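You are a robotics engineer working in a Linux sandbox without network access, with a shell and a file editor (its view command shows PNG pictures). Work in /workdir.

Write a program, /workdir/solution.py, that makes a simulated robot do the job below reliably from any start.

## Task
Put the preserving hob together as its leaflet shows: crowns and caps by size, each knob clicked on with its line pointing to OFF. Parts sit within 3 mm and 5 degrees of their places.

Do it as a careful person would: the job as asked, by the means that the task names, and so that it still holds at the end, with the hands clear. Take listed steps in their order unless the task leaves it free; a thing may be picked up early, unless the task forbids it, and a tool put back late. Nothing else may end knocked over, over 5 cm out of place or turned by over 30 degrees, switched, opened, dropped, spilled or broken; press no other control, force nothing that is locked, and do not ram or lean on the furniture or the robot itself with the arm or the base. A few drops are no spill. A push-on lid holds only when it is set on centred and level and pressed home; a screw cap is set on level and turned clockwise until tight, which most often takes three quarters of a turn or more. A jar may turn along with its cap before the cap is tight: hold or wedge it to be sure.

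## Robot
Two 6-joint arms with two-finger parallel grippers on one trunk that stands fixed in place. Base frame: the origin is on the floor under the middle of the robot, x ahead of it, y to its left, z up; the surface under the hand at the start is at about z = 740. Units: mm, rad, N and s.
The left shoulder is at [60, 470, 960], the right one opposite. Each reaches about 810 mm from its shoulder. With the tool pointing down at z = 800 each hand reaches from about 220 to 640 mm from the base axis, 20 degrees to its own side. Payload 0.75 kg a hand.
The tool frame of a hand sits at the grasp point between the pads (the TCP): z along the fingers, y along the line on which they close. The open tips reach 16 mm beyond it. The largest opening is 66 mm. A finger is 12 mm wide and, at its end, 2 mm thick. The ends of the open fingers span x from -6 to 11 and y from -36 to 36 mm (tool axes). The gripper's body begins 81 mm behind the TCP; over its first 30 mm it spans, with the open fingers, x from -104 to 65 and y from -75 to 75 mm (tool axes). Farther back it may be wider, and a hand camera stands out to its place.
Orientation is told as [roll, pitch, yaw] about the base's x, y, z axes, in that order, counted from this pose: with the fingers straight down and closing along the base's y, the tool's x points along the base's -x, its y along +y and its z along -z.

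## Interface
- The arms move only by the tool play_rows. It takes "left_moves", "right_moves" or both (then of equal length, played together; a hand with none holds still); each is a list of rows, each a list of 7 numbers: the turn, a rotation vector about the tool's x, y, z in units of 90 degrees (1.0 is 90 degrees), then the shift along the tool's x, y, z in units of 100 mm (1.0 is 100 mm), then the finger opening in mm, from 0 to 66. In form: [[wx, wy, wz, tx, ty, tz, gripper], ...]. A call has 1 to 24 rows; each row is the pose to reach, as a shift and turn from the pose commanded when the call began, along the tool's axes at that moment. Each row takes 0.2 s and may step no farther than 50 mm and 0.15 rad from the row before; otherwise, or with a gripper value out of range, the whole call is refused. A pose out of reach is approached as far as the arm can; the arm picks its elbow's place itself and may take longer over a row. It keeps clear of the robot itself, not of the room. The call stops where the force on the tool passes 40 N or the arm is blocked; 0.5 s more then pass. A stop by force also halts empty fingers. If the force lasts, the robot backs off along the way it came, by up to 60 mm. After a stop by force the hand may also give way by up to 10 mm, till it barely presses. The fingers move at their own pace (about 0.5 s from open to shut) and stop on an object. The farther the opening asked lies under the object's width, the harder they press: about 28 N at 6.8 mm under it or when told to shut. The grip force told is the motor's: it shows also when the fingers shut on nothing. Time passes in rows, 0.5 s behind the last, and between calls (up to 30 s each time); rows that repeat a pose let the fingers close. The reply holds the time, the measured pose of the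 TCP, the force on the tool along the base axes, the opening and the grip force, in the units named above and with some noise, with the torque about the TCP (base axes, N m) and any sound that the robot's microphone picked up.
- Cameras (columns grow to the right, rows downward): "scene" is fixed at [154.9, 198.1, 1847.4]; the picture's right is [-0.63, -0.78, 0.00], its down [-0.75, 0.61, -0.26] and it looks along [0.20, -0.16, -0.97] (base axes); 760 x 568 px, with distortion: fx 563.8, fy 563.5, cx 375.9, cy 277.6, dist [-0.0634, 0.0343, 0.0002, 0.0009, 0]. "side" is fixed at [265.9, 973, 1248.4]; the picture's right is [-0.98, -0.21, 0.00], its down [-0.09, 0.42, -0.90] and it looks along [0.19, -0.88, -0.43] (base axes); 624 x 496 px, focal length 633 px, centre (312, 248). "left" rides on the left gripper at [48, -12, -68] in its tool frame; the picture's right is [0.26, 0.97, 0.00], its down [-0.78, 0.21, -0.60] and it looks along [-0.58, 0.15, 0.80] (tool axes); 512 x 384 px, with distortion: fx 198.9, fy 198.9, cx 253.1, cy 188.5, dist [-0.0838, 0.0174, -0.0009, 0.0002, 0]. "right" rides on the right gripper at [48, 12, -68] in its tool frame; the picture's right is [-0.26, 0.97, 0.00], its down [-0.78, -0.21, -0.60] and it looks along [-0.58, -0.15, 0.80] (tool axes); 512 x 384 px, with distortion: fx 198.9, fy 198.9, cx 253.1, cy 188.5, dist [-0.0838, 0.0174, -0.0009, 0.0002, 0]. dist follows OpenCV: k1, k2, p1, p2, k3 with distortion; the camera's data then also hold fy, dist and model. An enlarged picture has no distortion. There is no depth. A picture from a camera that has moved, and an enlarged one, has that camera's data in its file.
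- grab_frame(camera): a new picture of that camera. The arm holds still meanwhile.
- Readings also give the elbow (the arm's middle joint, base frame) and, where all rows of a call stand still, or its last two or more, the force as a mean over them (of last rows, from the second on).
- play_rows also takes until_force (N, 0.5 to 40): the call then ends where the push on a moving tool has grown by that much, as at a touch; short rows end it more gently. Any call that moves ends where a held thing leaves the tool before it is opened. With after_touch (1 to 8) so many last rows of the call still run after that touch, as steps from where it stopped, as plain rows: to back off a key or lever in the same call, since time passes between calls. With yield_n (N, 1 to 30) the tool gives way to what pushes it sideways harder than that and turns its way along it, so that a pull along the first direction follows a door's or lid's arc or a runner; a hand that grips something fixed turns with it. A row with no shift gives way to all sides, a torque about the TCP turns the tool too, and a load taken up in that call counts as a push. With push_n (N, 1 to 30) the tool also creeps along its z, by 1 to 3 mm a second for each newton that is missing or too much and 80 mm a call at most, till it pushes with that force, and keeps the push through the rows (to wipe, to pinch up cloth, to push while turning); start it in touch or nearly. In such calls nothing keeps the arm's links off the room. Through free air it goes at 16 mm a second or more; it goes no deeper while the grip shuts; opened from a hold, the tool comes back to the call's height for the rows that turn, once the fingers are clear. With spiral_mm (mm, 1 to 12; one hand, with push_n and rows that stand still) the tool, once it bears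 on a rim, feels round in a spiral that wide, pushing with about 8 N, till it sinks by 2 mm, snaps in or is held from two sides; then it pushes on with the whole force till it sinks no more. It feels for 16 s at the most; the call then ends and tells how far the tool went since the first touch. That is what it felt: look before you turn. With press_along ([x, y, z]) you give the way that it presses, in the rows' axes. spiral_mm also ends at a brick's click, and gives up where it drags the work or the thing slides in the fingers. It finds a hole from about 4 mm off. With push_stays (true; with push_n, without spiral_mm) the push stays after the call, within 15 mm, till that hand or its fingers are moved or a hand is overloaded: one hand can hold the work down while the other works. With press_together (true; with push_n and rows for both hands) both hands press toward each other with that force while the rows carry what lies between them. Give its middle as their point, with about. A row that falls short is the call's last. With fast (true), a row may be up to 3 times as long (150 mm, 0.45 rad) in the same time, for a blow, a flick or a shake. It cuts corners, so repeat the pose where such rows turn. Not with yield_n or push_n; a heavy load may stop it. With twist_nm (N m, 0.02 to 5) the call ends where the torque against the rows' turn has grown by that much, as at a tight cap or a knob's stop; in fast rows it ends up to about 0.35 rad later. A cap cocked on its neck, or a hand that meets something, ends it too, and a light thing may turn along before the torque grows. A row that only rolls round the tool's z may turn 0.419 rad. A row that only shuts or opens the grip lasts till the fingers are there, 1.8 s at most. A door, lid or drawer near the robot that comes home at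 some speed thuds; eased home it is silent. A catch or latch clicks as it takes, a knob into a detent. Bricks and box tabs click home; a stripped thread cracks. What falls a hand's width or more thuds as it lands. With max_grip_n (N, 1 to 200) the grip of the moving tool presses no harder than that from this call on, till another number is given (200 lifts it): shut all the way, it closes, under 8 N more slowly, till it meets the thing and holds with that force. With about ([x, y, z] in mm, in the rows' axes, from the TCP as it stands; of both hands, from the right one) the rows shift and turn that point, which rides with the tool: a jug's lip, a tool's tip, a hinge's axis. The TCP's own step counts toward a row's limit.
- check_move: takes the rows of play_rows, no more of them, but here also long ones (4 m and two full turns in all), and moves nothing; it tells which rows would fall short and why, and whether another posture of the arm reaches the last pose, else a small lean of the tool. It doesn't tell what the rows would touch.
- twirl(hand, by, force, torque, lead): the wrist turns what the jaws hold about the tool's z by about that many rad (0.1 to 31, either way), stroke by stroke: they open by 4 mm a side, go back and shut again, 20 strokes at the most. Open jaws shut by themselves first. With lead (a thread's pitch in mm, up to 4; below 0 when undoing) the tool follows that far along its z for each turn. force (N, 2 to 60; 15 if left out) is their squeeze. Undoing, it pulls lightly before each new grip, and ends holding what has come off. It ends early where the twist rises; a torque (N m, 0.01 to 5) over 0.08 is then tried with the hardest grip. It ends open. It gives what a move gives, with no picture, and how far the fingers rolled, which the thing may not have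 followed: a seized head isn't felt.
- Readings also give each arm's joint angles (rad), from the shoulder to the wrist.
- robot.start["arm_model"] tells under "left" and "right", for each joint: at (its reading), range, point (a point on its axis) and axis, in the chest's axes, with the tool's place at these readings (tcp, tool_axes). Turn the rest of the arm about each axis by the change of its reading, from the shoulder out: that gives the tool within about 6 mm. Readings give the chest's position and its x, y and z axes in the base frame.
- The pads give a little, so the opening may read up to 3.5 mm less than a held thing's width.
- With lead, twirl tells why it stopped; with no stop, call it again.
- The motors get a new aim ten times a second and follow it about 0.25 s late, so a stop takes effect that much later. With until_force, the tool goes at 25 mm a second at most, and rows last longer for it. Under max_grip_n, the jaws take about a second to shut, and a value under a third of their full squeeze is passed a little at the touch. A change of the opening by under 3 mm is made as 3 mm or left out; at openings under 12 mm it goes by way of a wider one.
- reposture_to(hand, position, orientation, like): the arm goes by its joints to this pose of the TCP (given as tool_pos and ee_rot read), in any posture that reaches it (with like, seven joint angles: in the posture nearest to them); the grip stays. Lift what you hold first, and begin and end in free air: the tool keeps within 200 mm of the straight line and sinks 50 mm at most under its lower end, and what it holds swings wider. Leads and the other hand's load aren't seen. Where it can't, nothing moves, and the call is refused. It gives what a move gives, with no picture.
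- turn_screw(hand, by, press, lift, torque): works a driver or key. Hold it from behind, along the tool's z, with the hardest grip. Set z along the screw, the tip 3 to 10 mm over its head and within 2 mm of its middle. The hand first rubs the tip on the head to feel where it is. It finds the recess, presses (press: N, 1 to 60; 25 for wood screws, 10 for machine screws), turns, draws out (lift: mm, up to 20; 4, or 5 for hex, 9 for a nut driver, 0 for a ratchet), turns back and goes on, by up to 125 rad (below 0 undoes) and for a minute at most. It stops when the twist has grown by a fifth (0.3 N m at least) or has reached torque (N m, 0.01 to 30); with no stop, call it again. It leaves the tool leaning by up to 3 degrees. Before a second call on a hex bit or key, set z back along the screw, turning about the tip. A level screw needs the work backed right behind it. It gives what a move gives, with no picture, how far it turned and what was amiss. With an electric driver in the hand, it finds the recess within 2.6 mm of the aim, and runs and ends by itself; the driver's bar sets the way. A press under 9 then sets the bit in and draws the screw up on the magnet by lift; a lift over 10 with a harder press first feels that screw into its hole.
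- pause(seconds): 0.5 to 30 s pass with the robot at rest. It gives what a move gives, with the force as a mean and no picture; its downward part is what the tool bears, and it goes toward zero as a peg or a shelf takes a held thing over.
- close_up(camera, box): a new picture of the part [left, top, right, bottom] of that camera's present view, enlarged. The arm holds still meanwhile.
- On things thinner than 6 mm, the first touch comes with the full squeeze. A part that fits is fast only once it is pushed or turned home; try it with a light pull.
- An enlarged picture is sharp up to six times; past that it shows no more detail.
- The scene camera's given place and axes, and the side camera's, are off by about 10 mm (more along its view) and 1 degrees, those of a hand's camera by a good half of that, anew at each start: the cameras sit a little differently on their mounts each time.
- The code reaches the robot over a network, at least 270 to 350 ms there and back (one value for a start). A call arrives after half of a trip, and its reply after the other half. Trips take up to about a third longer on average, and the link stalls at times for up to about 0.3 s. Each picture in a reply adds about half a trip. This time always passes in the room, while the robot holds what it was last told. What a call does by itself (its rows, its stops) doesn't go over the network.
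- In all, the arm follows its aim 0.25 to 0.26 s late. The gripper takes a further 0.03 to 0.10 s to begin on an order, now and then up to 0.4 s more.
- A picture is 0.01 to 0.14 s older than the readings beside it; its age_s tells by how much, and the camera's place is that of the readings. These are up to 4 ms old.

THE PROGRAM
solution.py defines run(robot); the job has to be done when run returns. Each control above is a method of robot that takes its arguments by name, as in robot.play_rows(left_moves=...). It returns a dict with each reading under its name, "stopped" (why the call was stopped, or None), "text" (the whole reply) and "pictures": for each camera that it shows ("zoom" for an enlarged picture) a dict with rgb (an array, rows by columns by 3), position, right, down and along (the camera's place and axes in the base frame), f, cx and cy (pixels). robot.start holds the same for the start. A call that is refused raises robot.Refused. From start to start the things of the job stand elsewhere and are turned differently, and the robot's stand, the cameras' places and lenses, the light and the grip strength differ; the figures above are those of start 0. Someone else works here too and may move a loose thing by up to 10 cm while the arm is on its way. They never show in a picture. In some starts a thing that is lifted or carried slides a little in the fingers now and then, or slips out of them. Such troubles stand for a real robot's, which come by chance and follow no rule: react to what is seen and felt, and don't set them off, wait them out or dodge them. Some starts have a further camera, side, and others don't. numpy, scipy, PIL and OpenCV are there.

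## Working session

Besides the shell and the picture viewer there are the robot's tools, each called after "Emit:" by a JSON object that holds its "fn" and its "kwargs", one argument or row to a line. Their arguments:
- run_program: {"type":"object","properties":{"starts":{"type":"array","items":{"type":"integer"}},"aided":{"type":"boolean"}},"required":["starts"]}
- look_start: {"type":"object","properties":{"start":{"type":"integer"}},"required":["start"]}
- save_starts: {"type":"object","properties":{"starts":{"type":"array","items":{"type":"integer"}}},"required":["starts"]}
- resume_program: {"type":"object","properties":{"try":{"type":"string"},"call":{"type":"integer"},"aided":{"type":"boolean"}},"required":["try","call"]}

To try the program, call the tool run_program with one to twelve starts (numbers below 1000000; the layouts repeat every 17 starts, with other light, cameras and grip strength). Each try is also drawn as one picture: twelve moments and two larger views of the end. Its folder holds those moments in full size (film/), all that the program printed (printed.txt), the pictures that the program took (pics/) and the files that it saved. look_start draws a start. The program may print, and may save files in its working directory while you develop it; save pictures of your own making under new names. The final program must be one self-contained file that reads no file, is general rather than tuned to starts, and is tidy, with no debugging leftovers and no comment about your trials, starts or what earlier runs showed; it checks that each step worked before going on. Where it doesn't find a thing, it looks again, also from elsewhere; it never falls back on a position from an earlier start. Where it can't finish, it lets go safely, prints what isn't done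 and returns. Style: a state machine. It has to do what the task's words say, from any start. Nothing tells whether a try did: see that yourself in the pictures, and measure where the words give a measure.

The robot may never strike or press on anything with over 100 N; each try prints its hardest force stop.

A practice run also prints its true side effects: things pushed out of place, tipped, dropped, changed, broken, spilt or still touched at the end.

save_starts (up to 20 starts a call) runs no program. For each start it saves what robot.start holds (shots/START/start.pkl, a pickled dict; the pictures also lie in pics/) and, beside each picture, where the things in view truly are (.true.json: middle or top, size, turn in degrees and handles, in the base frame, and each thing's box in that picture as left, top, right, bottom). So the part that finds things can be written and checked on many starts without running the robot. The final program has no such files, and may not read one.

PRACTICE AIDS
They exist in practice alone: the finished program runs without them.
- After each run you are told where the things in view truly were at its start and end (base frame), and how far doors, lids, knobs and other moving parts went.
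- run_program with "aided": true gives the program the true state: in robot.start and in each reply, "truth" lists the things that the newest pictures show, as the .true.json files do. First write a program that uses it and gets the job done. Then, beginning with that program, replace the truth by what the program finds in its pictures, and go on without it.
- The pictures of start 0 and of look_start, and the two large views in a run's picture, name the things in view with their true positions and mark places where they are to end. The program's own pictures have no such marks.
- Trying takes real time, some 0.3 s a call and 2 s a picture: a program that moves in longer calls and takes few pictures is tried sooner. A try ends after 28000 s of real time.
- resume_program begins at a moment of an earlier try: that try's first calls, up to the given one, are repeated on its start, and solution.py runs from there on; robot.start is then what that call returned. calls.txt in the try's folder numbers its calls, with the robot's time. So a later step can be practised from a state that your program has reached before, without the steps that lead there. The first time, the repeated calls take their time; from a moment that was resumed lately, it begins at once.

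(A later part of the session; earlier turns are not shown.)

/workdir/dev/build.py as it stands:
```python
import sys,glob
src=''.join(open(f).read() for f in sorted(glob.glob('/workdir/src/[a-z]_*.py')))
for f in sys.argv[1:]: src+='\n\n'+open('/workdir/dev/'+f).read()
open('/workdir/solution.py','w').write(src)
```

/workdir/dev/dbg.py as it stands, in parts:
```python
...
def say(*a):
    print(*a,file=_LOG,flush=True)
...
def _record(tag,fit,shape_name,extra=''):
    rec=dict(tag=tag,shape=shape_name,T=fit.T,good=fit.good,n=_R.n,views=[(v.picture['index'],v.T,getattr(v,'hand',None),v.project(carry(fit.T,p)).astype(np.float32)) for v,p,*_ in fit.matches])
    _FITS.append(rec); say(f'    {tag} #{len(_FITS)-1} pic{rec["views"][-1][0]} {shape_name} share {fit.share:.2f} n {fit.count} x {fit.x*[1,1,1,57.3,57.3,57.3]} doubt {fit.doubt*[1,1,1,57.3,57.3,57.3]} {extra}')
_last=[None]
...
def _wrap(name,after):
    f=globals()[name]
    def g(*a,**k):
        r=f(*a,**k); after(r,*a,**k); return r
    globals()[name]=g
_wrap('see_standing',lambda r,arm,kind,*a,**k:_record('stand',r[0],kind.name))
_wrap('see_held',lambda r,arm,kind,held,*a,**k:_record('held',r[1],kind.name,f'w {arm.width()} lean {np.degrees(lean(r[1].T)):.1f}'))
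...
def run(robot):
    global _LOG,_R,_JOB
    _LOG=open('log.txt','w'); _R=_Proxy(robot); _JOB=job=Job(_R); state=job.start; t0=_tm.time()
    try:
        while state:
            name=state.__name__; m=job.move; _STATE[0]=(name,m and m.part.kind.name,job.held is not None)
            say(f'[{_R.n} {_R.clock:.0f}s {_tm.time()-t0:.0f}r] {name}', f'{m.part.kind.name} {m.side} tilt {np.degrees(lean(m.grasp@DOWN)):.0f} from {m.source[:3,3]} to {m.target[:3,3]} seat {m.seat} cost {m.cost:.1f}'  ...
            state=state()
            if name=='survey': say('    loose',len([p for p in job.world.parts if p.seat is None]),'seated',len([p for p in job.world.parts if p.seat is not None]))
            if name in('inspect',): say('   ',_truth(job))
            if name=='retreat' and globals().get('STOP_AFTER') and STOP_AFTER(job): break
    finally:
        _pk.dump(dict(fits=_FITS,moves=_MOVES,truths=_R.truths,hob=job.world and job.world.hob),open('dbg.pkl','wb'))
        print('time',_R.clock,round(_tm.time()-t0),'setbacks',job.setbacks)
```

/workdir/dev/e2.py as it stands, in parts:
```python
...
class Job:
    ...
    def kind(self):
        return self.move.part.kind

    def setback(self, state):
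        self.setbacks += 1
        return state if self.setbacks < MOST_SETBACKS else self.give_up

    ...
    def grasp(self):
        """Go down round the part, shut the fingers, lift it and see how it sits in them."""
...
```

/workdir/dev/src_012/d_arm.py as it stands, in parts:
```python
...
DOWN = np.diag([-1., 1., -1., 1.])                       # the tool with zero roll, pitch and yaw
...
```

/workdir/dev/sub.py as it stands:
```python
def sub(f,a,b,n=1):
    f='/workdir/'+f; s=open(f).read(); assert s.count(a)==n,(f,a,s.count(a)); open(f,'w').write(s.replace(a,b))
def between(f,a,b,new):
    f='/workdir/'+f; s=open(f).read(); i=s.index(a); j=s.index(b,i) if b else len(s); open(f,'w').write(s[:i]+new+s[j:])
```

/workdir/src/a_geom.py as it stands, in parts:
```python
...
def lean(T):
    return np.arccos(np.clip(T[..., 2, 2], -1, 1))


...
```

```bash
cd /workdir; cat src/f_move* src/g_plan*
```

```text
# ---------------------------------------------------------------- moving an arm

OPEN = 66.
FULL_REACH = 597.                                        # shoulder to wrist, with the elbow still a little bent
WRIST_BEHIND = WRIST + TIPS[2, 3]                        # from the fingertips to the wrist


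def hand_pose(position, yaw, tilt):
    """The hand facing along yaw, its fingers tilted forward from straight down."""
    return pose(position) @ spin(2, yaw) @ spin(1, -np.asarray(tilt)) @ DOWN


def sweep(shoulder, start, end, count):
    """Hand poses that swing the wrist about the shoulder while the fingertips change height evenly."""
    def polar(T):
        x, y, _ = T[:3, 3] - WRIST_BEHIND * T[:3, 2] - shoulder
        bearing = np.arctan2(y, x)
        angles = Rotation.from_matrix((spin(2, -bearing) @ T @ DOWN)[:3, :3]).as_euler('xyz')
        return np.r_[bearing, np.hypot(x, y), T[2, 3], angles]

    bearing, radius, z, roll, pitch, yaw = np.linspace(polar(start), polar(end), count).T
    path = spin(2, bearing + yaw) @ spin(1, pitch) @ spin(0, roll) @ DOWN
    wrist = shoulder + np.c_[radius * np.cos(bearing), radius * np.sin(bearing), 0 * z]
    path[:, :3, 3] = wrist + WRIST_BEHIND * path[:, :3, 2]
    path[:, 2, 3] = z
    return path


def straight(start, end, count):
    change = twist(inv(start) @ end) * np.linspace(0, 1, count)[:, None]
    return start @ pose(change[:, :3], change[:, 3:])


def within_reach(shoulder, hands, point=(0, 0, 0)):
    """The hand poses, tilted about a point of the hand as far as it takes to keep the elbow bent."""
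    pivot, wrist = np.moveaxis(carry(hands, [point, (0, 0, -WRIST_BEHIND)]), -2, 0)
    inward, back = shoulder - pivot, wrist - pivot
    a, b = np.linalg.norm(inward, axis=-1), np.linalg.norm(back, axis=-1)
    widest = np.arccos(np.clip((a * a + b * b - FULL_REACH ** 2) / (2 * a * b), -1, 1))
    excess = np.maximum(np.arccos(np.clip((inward * back).sum(-1) / (a * b), -1, 1)) - widest, 0)
    return pose(pivot, unit(np.cross(back, inward)) * excess[..., None]) @ pose(-pivot) @ hands


def trail(q, trend):
    """How far the joints come to rest from their command, by sag and by friction against the way they went."""
    lever = np.linalg.norm(forward(q)[:2, 3]) / 500
    sag = np.array([0, .025 * lever - .004, .007, 0, .001, 0])
    return sag - trend * np.array([.0045, .003 + .0095 * lever, .0055, .001, .0015, .0045])


class Arm:
    """One arm: its commanded pose, its readings and its camera."""

    def __init__(self, robot, side):
        self.robot, self.side = robot, side
        self.calibration = Calibration(side)
        self.mount = MOUNTS[side]
        self.reply = robot.start
        self.command = self.reading()
        self.opening = OPEN
        self.trend = np.zeros(6)                         # the way each joint went last
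        self.droop, self.droop_doubt = np.zeros(6), 1.   # sag beyond the expected, and how little it is known
        self.camera_offsets = []
        self.synced = False
        self.heard = ''                                  # what the microphone has picked up

    def reading(self):
        roll, pitch, yaw = self.reply[self.side + '_ee_rot']
        return pose(self.reply[self.side + '_tool_pos']) @ spin(2, yaw) @ spin(1, pitch) @ spin(0, roll) @ DOWN

    def angles(self, tool):
        return backward(inv(self.calibration.shoulder) @ tool)

    def hand(self):
        return self.calibration.hand(self.angles(self.reading()))

    def shoulder(self):
        return self.calibration.ends(self.calibration.values)[0][:3, 3]

    def width(self):
        return self.reply[self.side + '_grip_width']

    def play(self, tools, **options):
        """Command the tool poses row by row. False if the robot stopped the move."""
        for first in range(0, len(tools), 24):
            rows = twist(inv(self.command) @ np.array(tools[first:first + 24]))
            moves = [[*(row[3:] * 2 / np.pi).tolist(), *(row[:3] / 100).tolist(), float(self.opening)] for row in rows]
            self.reply = self.robot.play_rows(**{self.side + '_moves': moves}, **options)
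            self.heard += self.reply['text'].partition('heard:')[2].partition('\n')[0]
            if self.reply['stopped']:
                self.command, self.synced = self.reading(), False
                return False
            self.command = tools[first:first + 24][-1]
        return True

    def sync(self):
        """Make the commanded pose known again; the hand has to be in free air."""
        tool = pose(3 * UP) @ self.reading()
        angles = Rotation.from_matrix((tool @ DOWN)[:3, :3]).as_euler('xyz')
        try:
            self.reply = self.robot.reposture_to(
                hand=self.side, position=tool[:3, 3].tolist(), orientation=angles.tolist(),
                like=[float(a) for a in self.reply[self.side + '_joint angles']])
        except self.robot.Refused:
            return
        self.synced = not self.reply['stopped']
        self.command, self.trend = tool if self.synced else self.reading(), np.zeros(6)

    def follow(self, path, step=42., free=True, **options):
        """Lead the hand along a dense path of true poses, at most `step` mm a row, allowing for sag and friction.

        False if the move was stopped, or if it was to be free of contact and has not got there."""
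        path = within_reach(self.shoulder(), path)
        q = self.calibration.joints(path)
        now = self.angles(self.reading())
        last_leg = q[-1] - q[max(0, len(q) - 1 - max(1, len(q) // 8))]
        moving = abs(q[-1] - now) > .002
        trend = np.where(abs(last_leg) > .002, np.sign(last_leg), np.where(moving, np.sign(q[-1] - now), self.trend))
        ramp = np.linspace(0, 1, len(q))[:, None] ** .3
        lead = (self.angles(self.command) - q[0]) * (1 - ramp) - (trail(q[-1], trend) + self.droop) * ramp
        aims = q + lead
        aims[:, 2] = np.maximum(aims[:, 2], .15)
        tools = self.calibration.shoulder @ forward(aims)
        change = twist(inv(tools[:-1]) @ tools[1:])
        effort = np.maximum(np.linalg.norm(change[:, :3], axis=1) / step, np.linalg.norm(change[:, 3:], axis=1) / .135)
        effort = np.r_[0, np.cumsum(effort + 1e-9)]
        pace = np.ones(int(effort[-1]) + 1) if effort[-1] < 2 else np.r_[.5, np.ones(int(effort[-1])), .5, .2]
        marks = np.cumsum(pace) / pace.sum() * effort[-1]
        aims = np.stack([np.interp(marks, effort, column) for column in aims.T], 1)
        done = self.play(list(self.calibration.shoulder @ forward(np.vstack([aims, aims[-1]]))), **options)
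        self.trend = trend
        self.droop_doubt += .15 + (abs(q[-1] - now).max() / .15) ** 2
        if done and free:
            if np.linalg.norm(self.hand()[:3, 3] - path[-1, :3, 3]) > 22:
                return False
            gain = self.droop_doubt / (self.droop_doubt + 1)
            miss = np.clip(self.angles(self.reading()) - q[-1], -.03, .03)
            self.droop = np.clip(self.droop + gain * miss, -.04, .04)
            self.droop_doubt = gain
        return done

    def swing(self, end):
        """Move the hand round the shoulder, through air that is known to be free."""
        return self.follow(sweep(self.shoulder(), self.hand(), end, 80))

    def shift(self, target, step=42., **options):
        """Move the hand in a straight line."""
        return self.follow(straight(self.hand(), target, 25), step, **options)

    def settle(self, target, slack, tries, point=(0, 0, 0)):
        """Bring a point of the hand near to where the target pose has it, by the slack in x, y, z and yaw."""
        for _ in range(tries):
            hand = self.hand()
            miss = np.r_[carry(hand, [point])[0] - carry(target, [point])[0], heading(hand @ inv(target))]
            if (abs(miss) < slack).all():
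                break
            if not self.shift(target):
                return False
        return True

    def relax(self):
        """Command the arm to where it is, so that it neither presses nor pulls."""
        q, self.trend = self.angles(self.reading()), np.zeros(6)
        rest = self.calibration.shoulder @ forward(q - trail(q, self.trend) - self.droop)
        return self.play(list(straight(self.command, rest, 4)[1:]))

    def grip(self, opening):
        self.opening = opening
        self.droop_doubt += 2
        return self.play([self.command] * 2)

    def push(self):
        """The force with which the hand presses down."""
        return self.reply[self.side + '_wrist_force'][2]

    def clicked(self):
        """Whether something has been heard to snap on, and not to pop off since."""
        return max(self.heard.rfind('snap'), self.heard.rfind('click')) > self.heard.rfind('pop')

    def view(self, picture, q):
        """The view of a picture that this hand's camera took at these joint angles."""
        hand = self.calibration.hand(q)
        view = View(picture, hand @ self.mount, fingers_at(hand, self.width()))
        view.hand, view.q = hand, q
        return view

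    def angles_in(self, picture):
        """The joint angles at which the camera was where the picture says."""
        tool = camera_pose(picture) @ inv(TIPS @ MOUNTS[self.side])
        self.camera_offsets.append(self.reading()[:3, 3] - tool[:3, 3])
        return self.angles(pose(np.median(self.camera_offsets, axis=0)) @ tool)

    def look(self):
        picture = self.robot.grab_frame(camera=self.side)['pictures'][self.side]
        return self.view(picture, self.angles_in(picture))

    def look_closer(self, whole, points):
        """An enlarged view of the region that the points take up in the whole view."""
        px = np.clip(whole.project(points), 0, whole.size)
        factor = np.clip((whole.size / (np.ptp(px, axis=0) + 30)).min(), 1.3, 4)
        box = zoom_box(whole.picture, (px.min(0) + px.max(0)) / 2, factor)
        picture = self.robot.close_up(camera=self.side, box=box)['pictures']['zoom']
        return self.view(picture, self.angles_in(picture))

    def parking(self):
        y = np.sign(SHOULDERS[self.side][1])
        return hand_pose((40, 200 * y, 985), np.arctan2(-270 * y, -20), 0)


# ---------------------------------------------------------------- what stands where, and planning

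ROBOT_PRISMS = [prism(-50, 0, (250, 700), top=95)] + [prism(*s[:2], radius=110, top=300) for s in SHOULDERS.values()]
TABLE_PRISM = (0, 0, 0, 2000, 2000, 0, TABLE)
WIDE, NARROW = 16., 9.                                   # how much wider than a part the fingers come and go


@dataclass(eq=False)
class Grasp:
    """The hand's pose on a part."""
    T: np.ndarray
    grip: Grip


@dataclass(eq=False)
class Part:
    kind: Kind
    T: np.ndarray
    seat: int = None        # the seat that it has been put on
    relays: int = 0         # how often it has been set down on the way
    move: 'Move' = None     # the move that put it on its seat


@dataclass(eq=False)
class Move:
    """One pick and place; source and target are poses of the part. Without a seat the target is on the table."""
    cost: float
    part: Part
    side: str
    grasp: Grasp
    source: np.ndarray
    target: np.ndarray
    seat: int = None

    def opening(self, spare):
        return min(OPEN, self.grasp.grip.width + spare)


def hand_model():
    """Points on the outside of the shut hand, and the way each moves as the hand opens."""
    sections = [finger_corners(back) for back in (0, 3, 6, 10, 14, 19, 24, 30, 37, 45, 54, 64, 75)]
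    finger = np.vstack([np.vstack([c, (c[0] + c[2]) / 2, (c[1] + c[3]) / 2, (c[2] + c[3]) / 2]) for c in sections])
    finger[:, 1] = np.minimum(finger[:, 1], 28)
    body = np.vstack([block((-30, 0, 30), np.linspace(-75, 75, 11), (-97,)),
                      block((36, 48, 60), (-28, -14, 0, 14, 28), (-72, -95)),
                      block((-110, -70), (-35, 0, 35), (-115,)),
                      block((-45, 45), (-45, 45), (-130, -215))])
    ways = np.repeat([(0, .5, 0), (0, -.5, 0), (0, 0, 0)], [len(finger), len(finger), len(body)], axis=0)
    return np.vstack([finger, finger * (1, -1, 1), body]), ways


HAND_POINTS, HAND_WAYS = hand_model()


def hand_points(opening):
    return HAND_POINTS + np.multiply.outer(opening, HAND_WAYS)


def part_points(kind):
    """Points on the outside of a part."""
    if kind is SUPPORT:
        side = np.vstack([block((55,), np.linspace(-55, 55, 15), (0,)), block((20, 55), (0,), (kind.height,))])
        return np.vstack(carry(turns(4), side))
    return lathe([(kind.radius, 0), (kind.radius / 2, 0), (kind.radius, kind.height)], sides=16)


def top_of(kind, T):
    return carry(T, part_points(kind))[:, 2].max()


def clearance(points, prisms, far=30.):
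    """Least distance of each set of points (..., n, 3) from the prisms, up to `far`."""
    least = np.full(points.shape[:-1], far)
    low, high = points.reshape(-1, 3).min(0) - far, points.reshape(-1, 3).max(0) + far
    for x, y, yaw, half_x, half_y, radius, top in prisms:
        size = np.hypot(half_x, half_y) + radius
        if top < low[2] or not (low[0] - size < x < high[0] + size and low[1] - size < y < high[1] + size):
            continue
        near = points[..., 2] < top + far
        dx, dy, dz = (points[near] - (x, y, top)).T
        u, v = abs(dx * np.cos(yaw) + dy * np.sin(yaw)) - half_x, abs(dy * np.cos(yaw) - dx * np.sin(yaw)) - half_y
        aside = np.hypot(np.maximum(u, 0), np.maximum(v, 0)) - radius
        least[near] = np.minimum(least[near], np.hypot(np.maximum(aside, 0), np.maximum(dz, 0)))
    return least.min(-1)


def grasps_on(kind):
    """The ways to hold a part; the fingertips reach a little past the contacts."""
    return [Grasp(hand_pose(grip.point, np.radians(yaw), np.radians(tilt)) @ pose(3 * UP), grip)
            for grip in kind.grips for yaw in grip.yaws for tilt in grip.tilts]


def obstacle(part):
    """The prisms that a part takes up, and their frame."""
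    if lean(part.T) < .15:
        return part.kind.prisms, part.T
    points = carry(part.T, part_points(part.kind))
    middle = points.mean(0) * (1, 1, 0)
    return [prism(radius=np.linalg.norm((points - middle)[:, :2], axis=1).max(), top=points[:, 2].max())], pose(middle)


class World:
    """The hob, the parts, and the moves that the arms can make among them."""

    def __init__(self, arms, hob, leaflet, front):
        self.arms, self.hob, self.leaflet, self.front = arms, hob, leaflet, front
        self.parts = []
        self.phantoms = []      # parts that were looked for from near by and were not there

    def seat_pose(self, kind, seat):
        return self.hob @ pose(kind.seats[seat])

    def free_seats(self, kind):
        taken = [part.seat for part in self.parts if part.kind is kind]
        return [seat for seat in range(len(kind.seats)) if seat not in taken]

    def loose(self):
        return [part for part in self.parts if part.seat is None]

    def missing(self):
        """The kinds of which not all parts are known."""
        return [kind for kind in KINDS if sum(part.kind is kind for part in self.parts) < len(kind.seats)]

    def over_hob(self, T):
        return (abs((inv(self.hob) @ T)[:2, 3]) < (100, 195)).all()

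    def admit(self, parts):
        """Add the parts, the first ones first, as far as they are missing and their place is not taken."""
        for part in parts:
            others = self.loose() + [other for other in self.phantoms if other.kind is part.kind]
            if part.kind in self.missing() and all(apart(part.T, other.T) > 20 for other in others):
                self.parts.append(part)

    def prisms(self, without=None):
        """All obstacles, the table first."""
        groups = [(ROBOT_PRISMS, pose(TABLE * UP)), (HOB_PRISMS, self.hob), (LEAFLET_PRISMS, self.leaflet)]
        groups += [obstacle(part) for part in self.parts if part is not without]
        return np.array([TABLE_PRISM] + [
            (*carry(T, [(x, y, 0)])[0, :2], heading(T), half_x, half_y, radius, T[2, 3] + top)
            for prisms, T in groups for x, y, half_x, half_y, radius, top in prisms])

    def floor(self, point, without=None):
        """The height of whatever is below a point."""
        return max(row[-1] for row in self.prisms(without) if clearance(np.array([[*point[:2], 0]]), [row]) < 1)

    def things(self, near, without=None):
        """The parts about a pose, as things that block the view."""
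        return [(part.kind.shape, part.T) for part in self.parts if part is not without and apart(part.T, near) < 260]

    def blockers(self, near, without=None):
        return self.things(near, without) + [(HOB, self.hob)]

    def strain(self, side, hands, rise):
        """How awkward each of the hand poses is for the arm; infinite if it cannot take it and rise from it."""
        calibration = self.arms[side].calibration
        _, _, elbow, forearm, pitch, roll = np.moveaxis(calibration.joints(hands), -1, 0)
        raised = calibration.joints(pose(rise * UP) @ hands)[..., 2]
        able = ((elbow > .45) & (raised > .33) & (elbow < 2.3) & (abs(forearm) < 1.7)
                & (pitch > .35) & (pitch < 2.05) & (abs(roll) < 2.85))
        strain = ((lean(hands @ DOWN) / .55) ** 2 + .12 * roll ** 2 + .3 * forearm ** 2
                  + 25 * np.maximum(.75 - elbow, 0) ** 2 + 3 * np.maximum(.7 - pitch, 0))
        return np.where(able, strain, np.inf)

    def options(self, side, kind, poses, grasps, prisms, spare):
        """For each grasp, the least cost of having it on the part at one of these poses, and that pose."""
        hands = poses[None] @ np.array([grasp.T for grasp in grasps])[:, None]
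        cost = np.where((lean(hands @ DOWN) < .92) & (abs(hands[..., 2, 1]) < .22), 0., np.inf)
        able = np.isfinite(cost)
        if able.any():
            cost[able] = self.strain(side, hands[able], 60 if kind is SUPPORT else 35)
        able = np.isfinite(cost)
        if able.any():
            openings = np.minimum([grasp.grip.width + spare for grasp in grasps], OPEN)[able.nonzero()[0]]
            room = clearance(carry(hands[able], hand_points(openings)), prisms)
            cost[able] += np.where(room > 1.5, 4 * np.exp(-room / 3.5), np.inf)
        return cost.min(1) + [grasp.grip.price / 2 for grasp in grasps], poses[cost.argmin(1)]

    def seatings(self, kind, seats, grasps, prisms):
        """The options for each arm at each seat."""
        barred = np.array([0 if grasp.grip.final else np.inf for grasp in grasps])
        raised, found = pose(kind.let_go * UP), {}
        for side in self.arms:
            for seat in seats:
                poses = raised @ self.seat_pose(kind, seat) @ turns(kind.symmetry)
                costs, best = self.options(side, kind, poses, grasps, prisms, NARROW)
                found[side, seat] = costs + barred, inv(raised) @ best
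        return found

    def spots(self, kind, lying, prisms):
        """Free poses on the table between the arms where a part can be set down, with their costs."""
        rest = pose((-kind.height / 2, 0, kind.radius)) @ spin(1, np.pi / 2) if lying else np.eye(4)
        yaws = np.radians(np.arange(0, 90, 15) if kind is SUPPORT else np.arange(0, 360, 30))
        yaws = yaws if lying or kind.symmetry else yaws[:1]
        places = block(np.arange(-self.front, -100., 12.), np.arange(-420., 421., 12.), (0,))
        poses = (self.hob @ pose(places)[:, None] @ spin(2, yaws)).reshape(-1, 4, 4)
        poses = poses[abs(poses[:, 1, 3]) < 230]
        inside = block(*[np.linspace(-.5, .5, 5) * kind.radius] * 2, (0,))
        points = carry(poses @ rest, np.vstack([part_points(kind), inside]))
        edge = carry(inv(self.hob), points)[..., 0].min(1) + self.front
        room = np.minimum(clearance(points, prisms[1:], 45.), edge - (0 if kind is SUPPORT else 30 if lying else 15))
        poses, room = poses[room > 6], room[room > 6]
        cost = 3 * np.exp(-room / 12)
        reach = np.max([apart(poses, pose(shoulder)) for shoulder in SHOULDERS.values()], axis=0)
        chosen = []
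        for i in np.argsort(cost + np.maximum(reach - 540, 0) / 100):
            turned = abs(wrap(heading(poses[i]) - heading(poses[chosen])))
            if ((apart(poses[i], poses[chosen]) > 45) | (turned > .2)).all():
                chosen.append(i)
                if len(chosen) == (48 if len(yaws) > 1 else 10):
                    break
        return zip(poses[chosen] @ rest, cost[chosen])

    def plan(self, part, holding=None, direct=True):
        """The best next move that brings a part to a free seat, directly or by way of the table; None if none does.

        With `holding`, the part is in the hand already, as that move has it."""
        kind, prisms, every = part.kind, self.prisms(part), grasps_on(part.kind)
        seats = self.free_seats(kind) or [part.seat]
        ends = self.seatings(kind, seats, every, prisms)
        if holding:
            grasps, picks = [holding.grasp], {holding.side: (np.zeros(1), holding.source[None])}
        else:
            grasps, poses = every, part.T @ turns(kind.symmetry)
            picks = {side: self.options(side, kind, poses, every, prisms, WIDE) for side in self.arms}

        def leg(side, end, seat=None, extra=0.):
            costs = picks[side][0] + end[0] + extra
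            g = costs.argmin()
            return Move(costs[g], part, side, grasps[g], picks[side][1][g], end[1][g], seat)

        firsts = self.seatings(kind, seats, grasps, prisms) if holding else ends
        moves = [leg(side, end, seat) for (side, seat), end in firsts.items() if direct and side in picks]
        toll = 2.5 + 6 * part.relays
        for lying in (False, True)[:1 + (lean(part.T) > 1 and kind is not SUPPORT)]:
            if min((move.cost for move in moves), default=np.inf) < toll + 1:
                break
            for spot, cost in self.spots(kind, lying, prisms):
                poses = spot @ turns(0 if lying else kind.symmetry)
                there = {side: self.options(side, kind, poses, every, prisms, WIDE) for side in self.arms}
                onward = min((there[side][0] + end[0]).min() for (side, _), end in ends.items())
                onward = min(onward, 40) if lying and lean(part.T) > 1.9 else onward
                for side in picks:
                    end = self.options(side, kind, poses, grasps, prisms, WIDE) if holding else there[side]
                    moves.append(leg(side, end, extra=toll + cost + onward))
        return min((move for move in moves if np.isfinite(move.cost)), key=lambda move: move.cost, default=None)

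    def route(self, side, start, end, points, prisms, margin):
        """The lowest way from over the start to over the end on which the points pass clear of everything."""
        shoulder = self.arms[side].shoulder()
        for z in max(start[2, 3], end[2, 3]) + np.arange(0., 170., 10.):
            path = within_reach(shoulder, sweep(shoulder, *(pose((z - T[2, 3]) * UP) @ T for T in (start, end)), 60))
            if clearance(carry(path, points), prisms, margin + 1).min() > margin:
                break
        return path
```

```bash
cd /workdir; cat src/h_look* src/j_job*
```

```text
# ---------------------------------------------------------------- what the hand cameras see

SIGHTS = [((-130, 200, 150), -50, 10), ((-60, 330, 150), -90, 0), ((20, 230, 140), -130, 0),
          ((-20, 110, 130), -40, 30), ((-130, 60, 130), 0, 15), ((-150, -20, 130), 40, 0)]


def sight_poses(side, hob):
    """Hand poses, high over the table, from which the camera sees the hob from several sides."""
    s = np.sign(SHOULDERS[side][1])
    return [hob @ hand_pose((x, s * y, z), s * np.radians(yaw), np.radians(tilt)) for (x, y, z), yaw, tilt in SIGHTS]


def search_poses(side):
    """Hand poses from which the camera sees the arm's half of the table from close above."""
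    shoulder = SHOULDERS[side]
    bearings = np.sign(shoulder[1]) * np.radians([15, -20, -55])
    return [hand_pose((*(shoulder[:2] + radius * np.array([np.cos(bearing), np.sin(bearing)])), TABLE + 200),
                      bearing, np.radians(tilt))
            for radius, tilt, way in ((330, -12, 1), (500, 0, -1)) for bearing in bearings[::way]]


def calibrate_arm(arm, views, hob):
    """Set the camera's mount and the arm's calibration from views of the hob. True if enough of them fit."""
    arm.mount, share = fit_mount([view.picture for view in views], arm.side, arm.width())
    rough = Calibration(arm.side)
    arm.calibration = rough
    for old in views:
        view = arm.view(old.picture, old.q)
        shifts = [(0, 0), (30, 0), (-30, 0), (0, 30), (0, -30)][:1 if len(rough.sightings) > 2 else 5]
        fit = max((Fit([view], HOB, hob, np.r_[[15] * 3, [.06] * 3], (30, 20, 10, 5, 2.5, 1.2), view.hand,
                       begin=pose((x, y, 0)) @ hob) for x, y in shifts), key=lambda fit: fit.count)
        if fit.count > 60 and fit.share > .55:
            rough.learn(view.q, hob @ inv(fit.T) @ view.hand, fit.info)
    fine = Calibration(arm.side)
    for old in views:
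        view = arm.view(old.picture, old.q)
        fit = Fit([view], HOB, hob, np.r_[[4] * 3, [.02] * 3], (6, 3, 1.5, 1), view.hand)
        if fit.count > 60 and fit.share > .55:
            fine.learn(view.q, hob @ inv(fit.T) @ view.hand, fit.info)
    arm.calibration = fine
    return share > .5 and len(fine.sightings) >= 4


def extent(kind):
    """Corners of a box round a part."""
    r = 55 if kind is SUPPORT else kind.radius + 6
    return block((-r, r), (-r, r), (0, kind.height))


def see_part(arm, world, part, guess, doubt, tilt):
    """Fit a part that is within about `doubt` mm and `tilt` rad of the guess, or else lies in any way near it.

    Gives the fit and the views."""
    kind, things, whole = part.kind, world.blockers(guess, part), arm.look()
    spread = np.r_[doubt, doubt, doubt / 2, tilt, tilt, .1 * bool(kind.symmetry)]
    fit = Fit([whole], kind.shape, guess, spread, (2 * doubt, doubt, 2, 1), blockers=things)
    close = arm.look_closer(whole, carry(fit.T, extent(kind)))
    fit = Fit([close], kind.shape, guess, spread, (2, 1, .6), blockers=things, begin=fit.T)
    if fit.share < .65:
        guess = find_fallen(whole, kind, whole.project(carry(guess, [kind.height / 2 * UP])[0]), 30, world, part).T
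        closer = arm.look_closer(whole, carry(guess, extent(kind)))
        spread = np.r_[3, 3, 3, .1, .1, .1 * bool(kind.symmetry)]
        other = Fit([closer], kind.shape, guess, spread, (3, 2, 1, .6), blockers=things)
        if other.share > fit.share + .1:
            fit, close = other, closer
    if kind is KNOB:
        fit.T = knob_turn(close, fit.T, 2)
    return fit, [whole, close]


def see_held(arm, kind, held, things=()):
    """The pose in the hand of a part that was last known at `held`, with the fit and the views."""
    def best(view, begins, spans):
        fits = [Fit([view], kind.shape, view.hand @ held, np.r_[3, 1, 3, .04, .2, .04], spans, view.hand, things,
                    view.hand @ begin) for begin in begins]
        fit = max(fits, key=Fit.merit)
        return inv(view.hand) @ fit.T, fit

    whole = arm.look()
    rough, fit = best(whole, spin(1, [0, .15, -.15]) @ held, (6, 4, 2, 1))
    if fit.share < .6:
        rough, fit = best(whole, [rough, *spin(1, [.35, -.35, .6, -.6, .9, -.9]) @ held], (6, 4, 2, 1))
    close = arm.look_closer(whole, carry(whole.hand @ rough, extent(kind)))
    return *best(close, [rough, held], (3, 2, 1, .6)), [whole, close]


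def see_hob(arm, views, hob, things):
    """Where the hob is for this arm in its present posture; the arm's calibration learns from it."""
    view = views[-1]
    fit = Fit(views, HOB, hob, np.r_[[2.5] * 3, [.01] * 3], (5, 2.5, 1.2, .7), view.hand, things)
    if fit.count < 40 or fit.share < .4:
        return None
    arm.calibration.learn(view.q, hob @ inv(fit.T) @ view.hand, fit.info)
    return arm.calibration.hand(view.q) @ inv(view.hand) @ fit.T


# ---------------------------------------------------------------- the job

MOST_SETBACKS = 25      # in the whole job
MOST_TRIES = 4          # at placing a part without gripping it anew


class Job:
    """A state machine: each state is a method that does its step, checks it and returns the next state."""

    def __init__(self, robot):
        self.robot = robot
        self.arms = {side: Arm(robot, side) for side in SHOULDERS}
        self.scene = SceneCamera(robot)
        self.world = None
        self.top = None             # the newest view from above
        self.before = None          # the last one in which no part was missing
        self.step = STEPS[0]        # the step of the leaflet that is in hand
        self.doubted = []           # seated parts that need a closer look
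        self.searched = False       # whether the hand cameras have looked for what is missing
        self.move = None
        self.held = None            # the part's pose in the hand
        self.aim = None             # the move's target as the moving arm sees it
        self.tries = self.setbacks = 0

    def run(self):
        state = self.start
        while state:
            try:
                state = state()
            except self.robot.Refused:
                state = self.setback(self.let_go if self.move else self.start)

    # ---- helpers

    @property
    def arm(self):
        return self.arms[self.move.side]

    @property
    def kind(self):
        return self.move.part.kind

    def setback(self, state):
        self.setbacks += 1
        return state if self.setbacks < MOST_SETBACKS else self.give_up

    def travel(self, arm, end, step=42.):
        """Take a hand, with what it holds, up, across and down to a pose."""
        points, carried, margin = hand_points(max(arm.width(), arm.opening)), None, 16
        if self.held is not None:
            points = np.vstack([points, carry(self.held, part_points(self.kind))])
            carried, margin = self.move.part, 16 + 10 * self.tries
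        if not arm.synced:
            arm.sync()
        path = self.world.route(arm.side, arm.hand(), end, points, self.world.prisms(carried), margin)
        if path[0, 2, 3] - arm.hand()[2, 3] > 3 and not arm.shift(path[0], step):
            return False
        return arm.follow(path, step) and (path[-1, 2, 3] - end[2, 3] < 3 or arm.shift(end, step))

    def park(self, but=None):
        for arm in self.arms.values():
            for _ in range(3):
                if arm is not but and apart(arm.hand(), arm.parking()) > 30:
                    self.travel(arm, arm.parking())

    def above(self, T, margin):
        """The hand's pose that has the fingertips by a margin higher than the part at T, ready to grasp it."""
        hand = T @ self.move.grasp.T
        return pose((top_of(self.kind, T) + margin - hand[2, 3]) * UP) @ hand

    def over(self, height, aside=(0, 0)):
        """The hand's pose that has the held part at a height over its target."""
        hand = pose((*aside, height)) @ self.aim @ inv(self.held)
        return within_reach(self.arm.shoulder(), hand, self.held[:3, 3])

    def height(self):
        """Of the held part over its target."""
        return (self.arm.hand() @ self.held - self.aim)[2, 3]

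    def holding(self):
        return self.arm.opening == 0 and -5 < self.arm.width() - self.move.grasp.grip.width < 2.5

    def pivoted(self):
        """Whether the part has turned in the hand since the move was planned."""
        return np.linalg.norm(twist(self.held @ self.move.grasp.T)[3:]) > .1

    def look_at_held(self):
        """Bring the part's pose in the hand up to date, as far as it can be seen. Gives the fit and the views."""
        held, fit, views = see_held(self.arm, self.kind, self.held, self.world.blockers(self.arm.hand(), self.move.part))
        if fit.share > .5:
            self.held = held
        return fit, views

    def measure(self, fit, views):
        """Find the target in the views; gives the pose of the fitted part in the target's frame."""
        move, world = self.move, self.world
        on_hand = inv(views[-1].hand) @ fit.T
        hob = see_hob(self.arm, views, world.hob, world.things(move.target, move.part) + [(self.kind.shape, fit.T)])
        self.aim = move.target if hob is None else hob @ inv(world.hob) @ move.target
        return inv(self.aim) @ self.arm.calibration.hand(views[-1].q) @ on_hand

    def sink(self, start, floor, aside=(0, 0)):
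        """Lower the held part step by step until it is at the floor's height or rests on something."""
        goal = start
        while goal > floor - 3:
            goal = max(min(goal, self.height()) - 7, floor - 3)
            if not self.arm.shift(self.over(goal, aside), 4, free=False):
                return False
            if self.height() > max(goal + 3.5, floor + 4):
                break
        return True

    # ---- getting ready

    def start(self):
        """Take both arms out of the scene camera's sight."""
        for arm in self.arms.values():
            arm.sync()
            if not arm.swing(arm.parking()):
                return self.setback(self.start)
        return self.find_hob

    def find_hob(self):
        hob = self.scene.calibrate()
        if hob is None:
            return self.setback(self.find_hob)
        top = self.scene.overview()
        self.world = World(self.arms, hob, find_leaflet(top, hob), table_front(top, hob))
        return self.calibrate

    def calibrate(self):
        """Let each hand camera see the hob from several sides, to learn where the hands truly are."""
        for arm in self.arms.values():
            views = []
            for end in sight_poses(arm.side, self.world.hob):
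                arm.swing(pose(-5 * (self.setbacks % 4) * UP) @ end)
                views.append(arm.look())
            done = calibrate_arm(arm, views, self.world.hob)
            arm.swing(arm.parking())
            if not done:
                return self.setback(self.calibrate)
        return self.survey

    # ---- keeping track of the parts

    def survey(self):
        """Find the loose parts anew with the scene camera."""
        self.park()
        world, self.top = self.world, self.scene.overview()
        known, world.parts = world.loose(), [part for part in world.parts if part.seat is not None]
        world.admit(standing_parts(self.top, world))
        for part in world.loose():
            part.relays = max([other.relays for other in known if apart(other.T, part.T) < 20], default=0)
        world.admit(known)
        if world.missing() and self.before:
            world.admit(fallen_parts(self.top, self.before, world))
        if not world.missing():
            self.before, self.searched = self.top, False
        return self.choose

    def search(self):
        """Look for missing parts from close above with the hand cameras."""
        world, self.searched = self.world, True
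        for arm in self.arms.values():
            self.park(but=arm)
            arm.opening = OPEN
            for end in search_poses(arm.side):
                if world.missing() and self.travel(arm, end):
                    whole = arm.look()
                    top = from_above([arm.look_closer(whole, whole.on_plane([(20, 0), (490, 280)], TABLE))])
                    world.admit(standing_parts(top, world))
        world.phantoms = []
        return self.survey

    def choose(self):
        """Pick the easiest move of the leaflet's present step; a part that has been moved before goes first."""
        world = self.world
        step = next((step for step in STEPS if any(world.free_seats(kind) for kind in step)), None)
        if step is not self.step:
            self.step = step
            return self.verify
        if step is None:
            return None
        if world.missing() and not self.searched:
            return self.search
        loose = [part for part in world.loose() if part.kind in step]
        for parts in ([part for part in loose if part.relays or lean(part.T) > .15 or world.over_hob(part.T)], loose):
            moves = [move for move in map(world.plan, parts) if move]
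            if moves:
                self.move, self.tries = min(moves, key=lambda move: move.cost), 0
                return self.approach
        self.searched = False
        self.setbacks += 4
        return self.setback(self.survey)

    def verify(self):
        """Between the steps, see that all seated parts that show from above are still in place."""
        seated = [part for part in self.world.parts if part.seat is not None]
        covered = lambda part: part.kind in [TUBE] + CROWNS and any(
            apart(other.T, part.T) < 10 and other.T[2, 3] > part.T[2, 3] for other in seated)
        self.doubted = [part for part in seated if not covered(part) and not stands_there(self.top, part, self.world)]
        return self.review

    def review(self):
        """Take a hand camera to the next seated part that is in doubt."""
        if not self.doubted:
            self.park()
            return self.choose
        self.move = self.doubted.pop().move
        self.park(but=self.arm)
        self.aim = self.move.target
        hand = self.aim @ self.move.grasp.T
        self.travel(self.arm, pose((TABLE + DECK + SUPPORT.height + 22 - hand[2, 3]) * UP) @ hand)
        return self.inspect

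    # ---- moving one part

    def approach(self):
        """Bring the open hand over the part and find it from there, twice."""
        move, arm, world = self.move, self.arm, self.world
        self.park(but=arm)
        arm.opening = move.opening(WIDE)
        tilt = .01 if lean(move.source) < .03 else .08
        for margin, doubt in ((48, 6), (20, 3)):
            if not (self.travel(arm, self.above(move.source, margin)) if doubt > 3
                    else arm.shift(self.above(move.source, margin))):
                return self.setback(self.survey)
            fit, _ = see_part(arm, world, move.part, move.source, doubt, tilt)
            if fit.share < .5:
                world.parts.remove(move.part)
                world.phantoms.append(move.part)
                return self.setback(self.survey)
            change = twist(inv(move.source) @ fit.T)
            if np.linalg.norm(change[:3]) > 10 or np.linalg.norm(change[3:]) > .15:
                move.part.T = fit.T
                return self.setback(self.choose)
            move.source = fit.T
        return self.grasp

    def grasp(self):
        """Go down round the part, shut the fingers, lift it and see how it sits in them."""
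        move, arm = self.move, self.arm
        hand = move.source @ move.grasp.T
        if not (arm.settle(self.above(move.source, 6), (1.3, 1.3, 3, .02), 5) and arm.shift(hand, 10, free=False)):
            return self.setback(self.let_go)
        if arm.hand()[2, 3] - hand[2, 3] > 6 or not arm.settle(hand, (1.4, 1.4, 1.6, .03), 4):
            return self.setback(self.let_go)
        held = inv(arm.hand()) @ move.source
        self.held = pose((0, -carry(held, [move.grasp.grip.point])[0, 1], 0)) @ held
        arm.grip(0)
        arm.heard = ''
        if not self.holding():
            return self.setback(self.let_go)
        if not arm.shift(pose((30 if self.kind is SUPPORT else 20) * UP) @ hand, 10):
            return self.mishap
        self.look_at_held()
        return self.transport

    def transport(self):
        if self.pivoted():
            return self.replan
        self.aim = self.move.target
        return self.align if self.travel(self.arm, self.over(self.kind.depth + 16), 32) else self.mishap

    def replan(self):
        """Choose the target anew for the part as it now sits in the hand; after too many tries, on the table."""
        move = self.move
        move.grasp = Grasp(inv(self.held), move.grasp.grip)
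        other = self.world.plan(move.part, holding=move, direct=self.tries < MOST_TRIES)
        if other is None:
            move.target, move.seat = move.source, None
        self.move = other or move
        return self.transport

    def align(self):
        """Over the target, see both the part in the hand and the hob."""
        self.measure(*self.look_at_held())
        return self.replan if self.pivoted() else self.lower

    def lower(self):
        """Let the part sink onto its target; where it catches on a rim, lift it a little and try again."""
        arm, seated = self.arm, self.move.seat is not None
        depth, floor = (self.kind.depth, self.kind.let_go) if seated else (0, 0)
        rim = depth
        for hop in range(5):
            aside = .5 * (hop > 1) * np.array([np.cos(2.1 * hop), np.sin(2.1 * hop)])
            if not (arm.shift(self.over(rim + (6 if hop else 9)), 10)
                    and arm.settle(self.over(rim + 3.5, aside), (.8, .8, 1.5, .015), 3, self.held[:3, 3])
                    and self.sink(rim + 2, floor, aside) and self.holding()):
                return self.mishap
            if self.height() < floor + (4.2 if seated else 8):
                return self.check if seated else self.release
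            rim = min(depth, self.height())
        return self.back_off

    def check(self):
        """Before letting go, see that the part is in its seat."""
        held = self.held
        fit, views = self.look_at_held()
        off = self.measure(fit, views)
        middle = carry(off, [self.kind.height / 2 * UP])[0]
        if fit.share > .6 and (np.linalg.norm(middle[:2]) > 3.5 or off[2, 3] > self.kind.let_go + 4.5):
            return self.back_off
        self.held = held
        return self.press if self.kind is KNOB else self.release

    def press(self):
        """Push the knob down until it clicks."""
        arm = self.arm
        for depth in np.arange(10, 60, 4):
            if arm.clicked() or arm.push() > 33 or not arm.shift(self.over(-depth), 5, free=False):
                break
        arm.relax()
        return self.release if arm.clicked() else self.tug

    def tug(self):
        """Without a click, a light pull tells whether the knob is fast."""
        height = self.height()
        if not (self.arm.shift(self.over(height + 8), 4, free=False) and self.holding()):
            return self.mishap
        if self.height() > height + 3.5:
            return self.back_off
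        self.arm.relax()
        return self.release

    def release(self):
        move, part = self.move, self.move.part
        self.arm.grip(move.opening(NARROW))
        self.held = None
        part.T, part.seat, part.move = move.target, move.seat, move
        part.relays += move.seat is None
        self.arm.shift(pose((self.above(self.aim, 18) - self.arm.hand())[2, 3] * UP) @ self.arm.hand(), 15)
        return self.survey if move.seat is None else self.inspect

    def inspect(self):
        """With the hand clear, measure how the part sits; one that is amiss counts as loose again."""
        part, world = self.move.part, self.world
        self.arm.grip(OPEN)
        fit, views = see_part(self.arm, world, part, self.aim, 3, .04)
        off = self.measure(fit, views)
        turned = abs(wrap(heading(off), 2 * np.pi / part.kind.symmetry)) if part.kind.symmetry else 0
        tilted = lean(off) > (.03 if part.kind is SUPPORT else .075)
        if fit.share < .5:
            world.parts.remove(part)
            return self.setback(self.survey)
        if part.seat is None or np.linalg.norm(off[:2, 3]) > 2.7 or abs(off[2, 3] - .5) > 2.2 or tilted or turned > .07:
            part.T, part.seat = self.move.target @ off, None
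            return self.setback(self.choose)
        return self.review if self.doubted else self.survey

    # ---- when a step has not worked

    def back_off(self):
        """Lift the part off its target for another try."""
        self.arm.shift(self.over(self.kind.depth + 14), 10)
        return self.retry(self.align) if self.holding() else self.mishap

    def mishap(self):
        """A move was stopped or blocked: go on if the part is still in the hand."""
        if not self.holding():
            return self.setback(self.let_go)
        self.arm.shift(pose(20 * UP) @ self.arm.hand(), 10)
        self.look_at_held()
        return self.retry(self.transport)

    def retry(self, state):
        self.tries += 1
        if self.tries > MOST_TRIES + 2:
            return self.setback(self.let_go)
        return self.setback(self.replan) if self.tries == MOST_TRIES else state

    def free_hand(self):
        """Set down whatever the hand holds, right where it is, open the fingers and rise."""
        arm = self.arm
        if self.held is not None and self.holding():
            self.aim = arm.hand() @ self.held
            self.sink(0, TABLE - carry(self.aim, part_points(self.kind))[:, 2].min())
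        if self.held is not None and self.move.part in self.world.parts:
            self.world.parts.remove(self.move.part)
        self.held = None
        arm.grip(self.move.opening(WIDE))
        arm.shift(pose(35 * UP) @ arm.hand(), 15)

    def let_go(self):
        self.free_hand()
        return self.survey

    def give_up(self):
        try:
            if self.move:
                self.free_hand()
                self.park()
        except self.robot.Refused:
            print('The arms could not be taken clear.')
        for kind in KINDS:
            count = len(self.world.free_seats(kind) if self.world else kind.seats)
            if count:
                print(f'Not done: {count} x {kind.name} not in place.')


def run(robot):
    Job(robot).run()
```

```bash
cd /workdir/dev; python3 - <<'E'
from sub import sub
s=open('dbg.py').read()
s=s.replace("""_wrap('see_standing',lambda r,arm,kind,*a,**k:_record('stand',r[0],kind.name))""",
"""_wrap('see_part',lambda r,arm,world,part,*a,**k:_record('stand',r[0],part.kind.name,f'lean {np.degrees(lean(r[0].T)):.1f}'))
_wrap('find_fallen',lambda r,view,kind,px,reach,*a,**k:say('    fallen?',kind.name,np.array(px),round(reach),f'share {r.share:.2f} n {r.count} at {r.T[:3,3]} lean {np.degrees(lean(r.T)):.0f}'))
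_wrap('stands_there',lambda r,top,part,*a,**k:say('    stands',part.kind.name,part.seat,r,f'share {_last[0].share:.2f} x {_last[0].x*[1,1,1,57.3,57.3,57.3]}'))""")
s=s.replace("lean(m.grasp@DOWN)","lean(m.source@m.grasp.T@DOWN)")
s=s.replace("""            state=state()
""","""            try: state=state()
            except robot.Refused as e:
                say('    REFUSED',e); state=job.setback(job.let_go if job.move else job.start)
            if globals().get('HOOK'): state=HOOK(job,name,state)
""")
s=s.replace("""            if name=='retreat' and globals().get('STOP_AFTER') and STOP_AFTER(job): break
""","""            if job.setbacks>_sb: _sb=job.setbacks; say('    SETBACK',_sb,'in',name,'->',state and state.__name__); print('setback',name,m and m.part.kind.name,_R.n)
""")
s=s.replace("state=job.start; t0=_tm.time()","state=job.start; t0=_tm.time(); _sb=0")
open('dbg.py','w').write(s)
E
python3 build.py dbg.py; cd ..; python3 -c "import solution"
```

```text
(no output)
```

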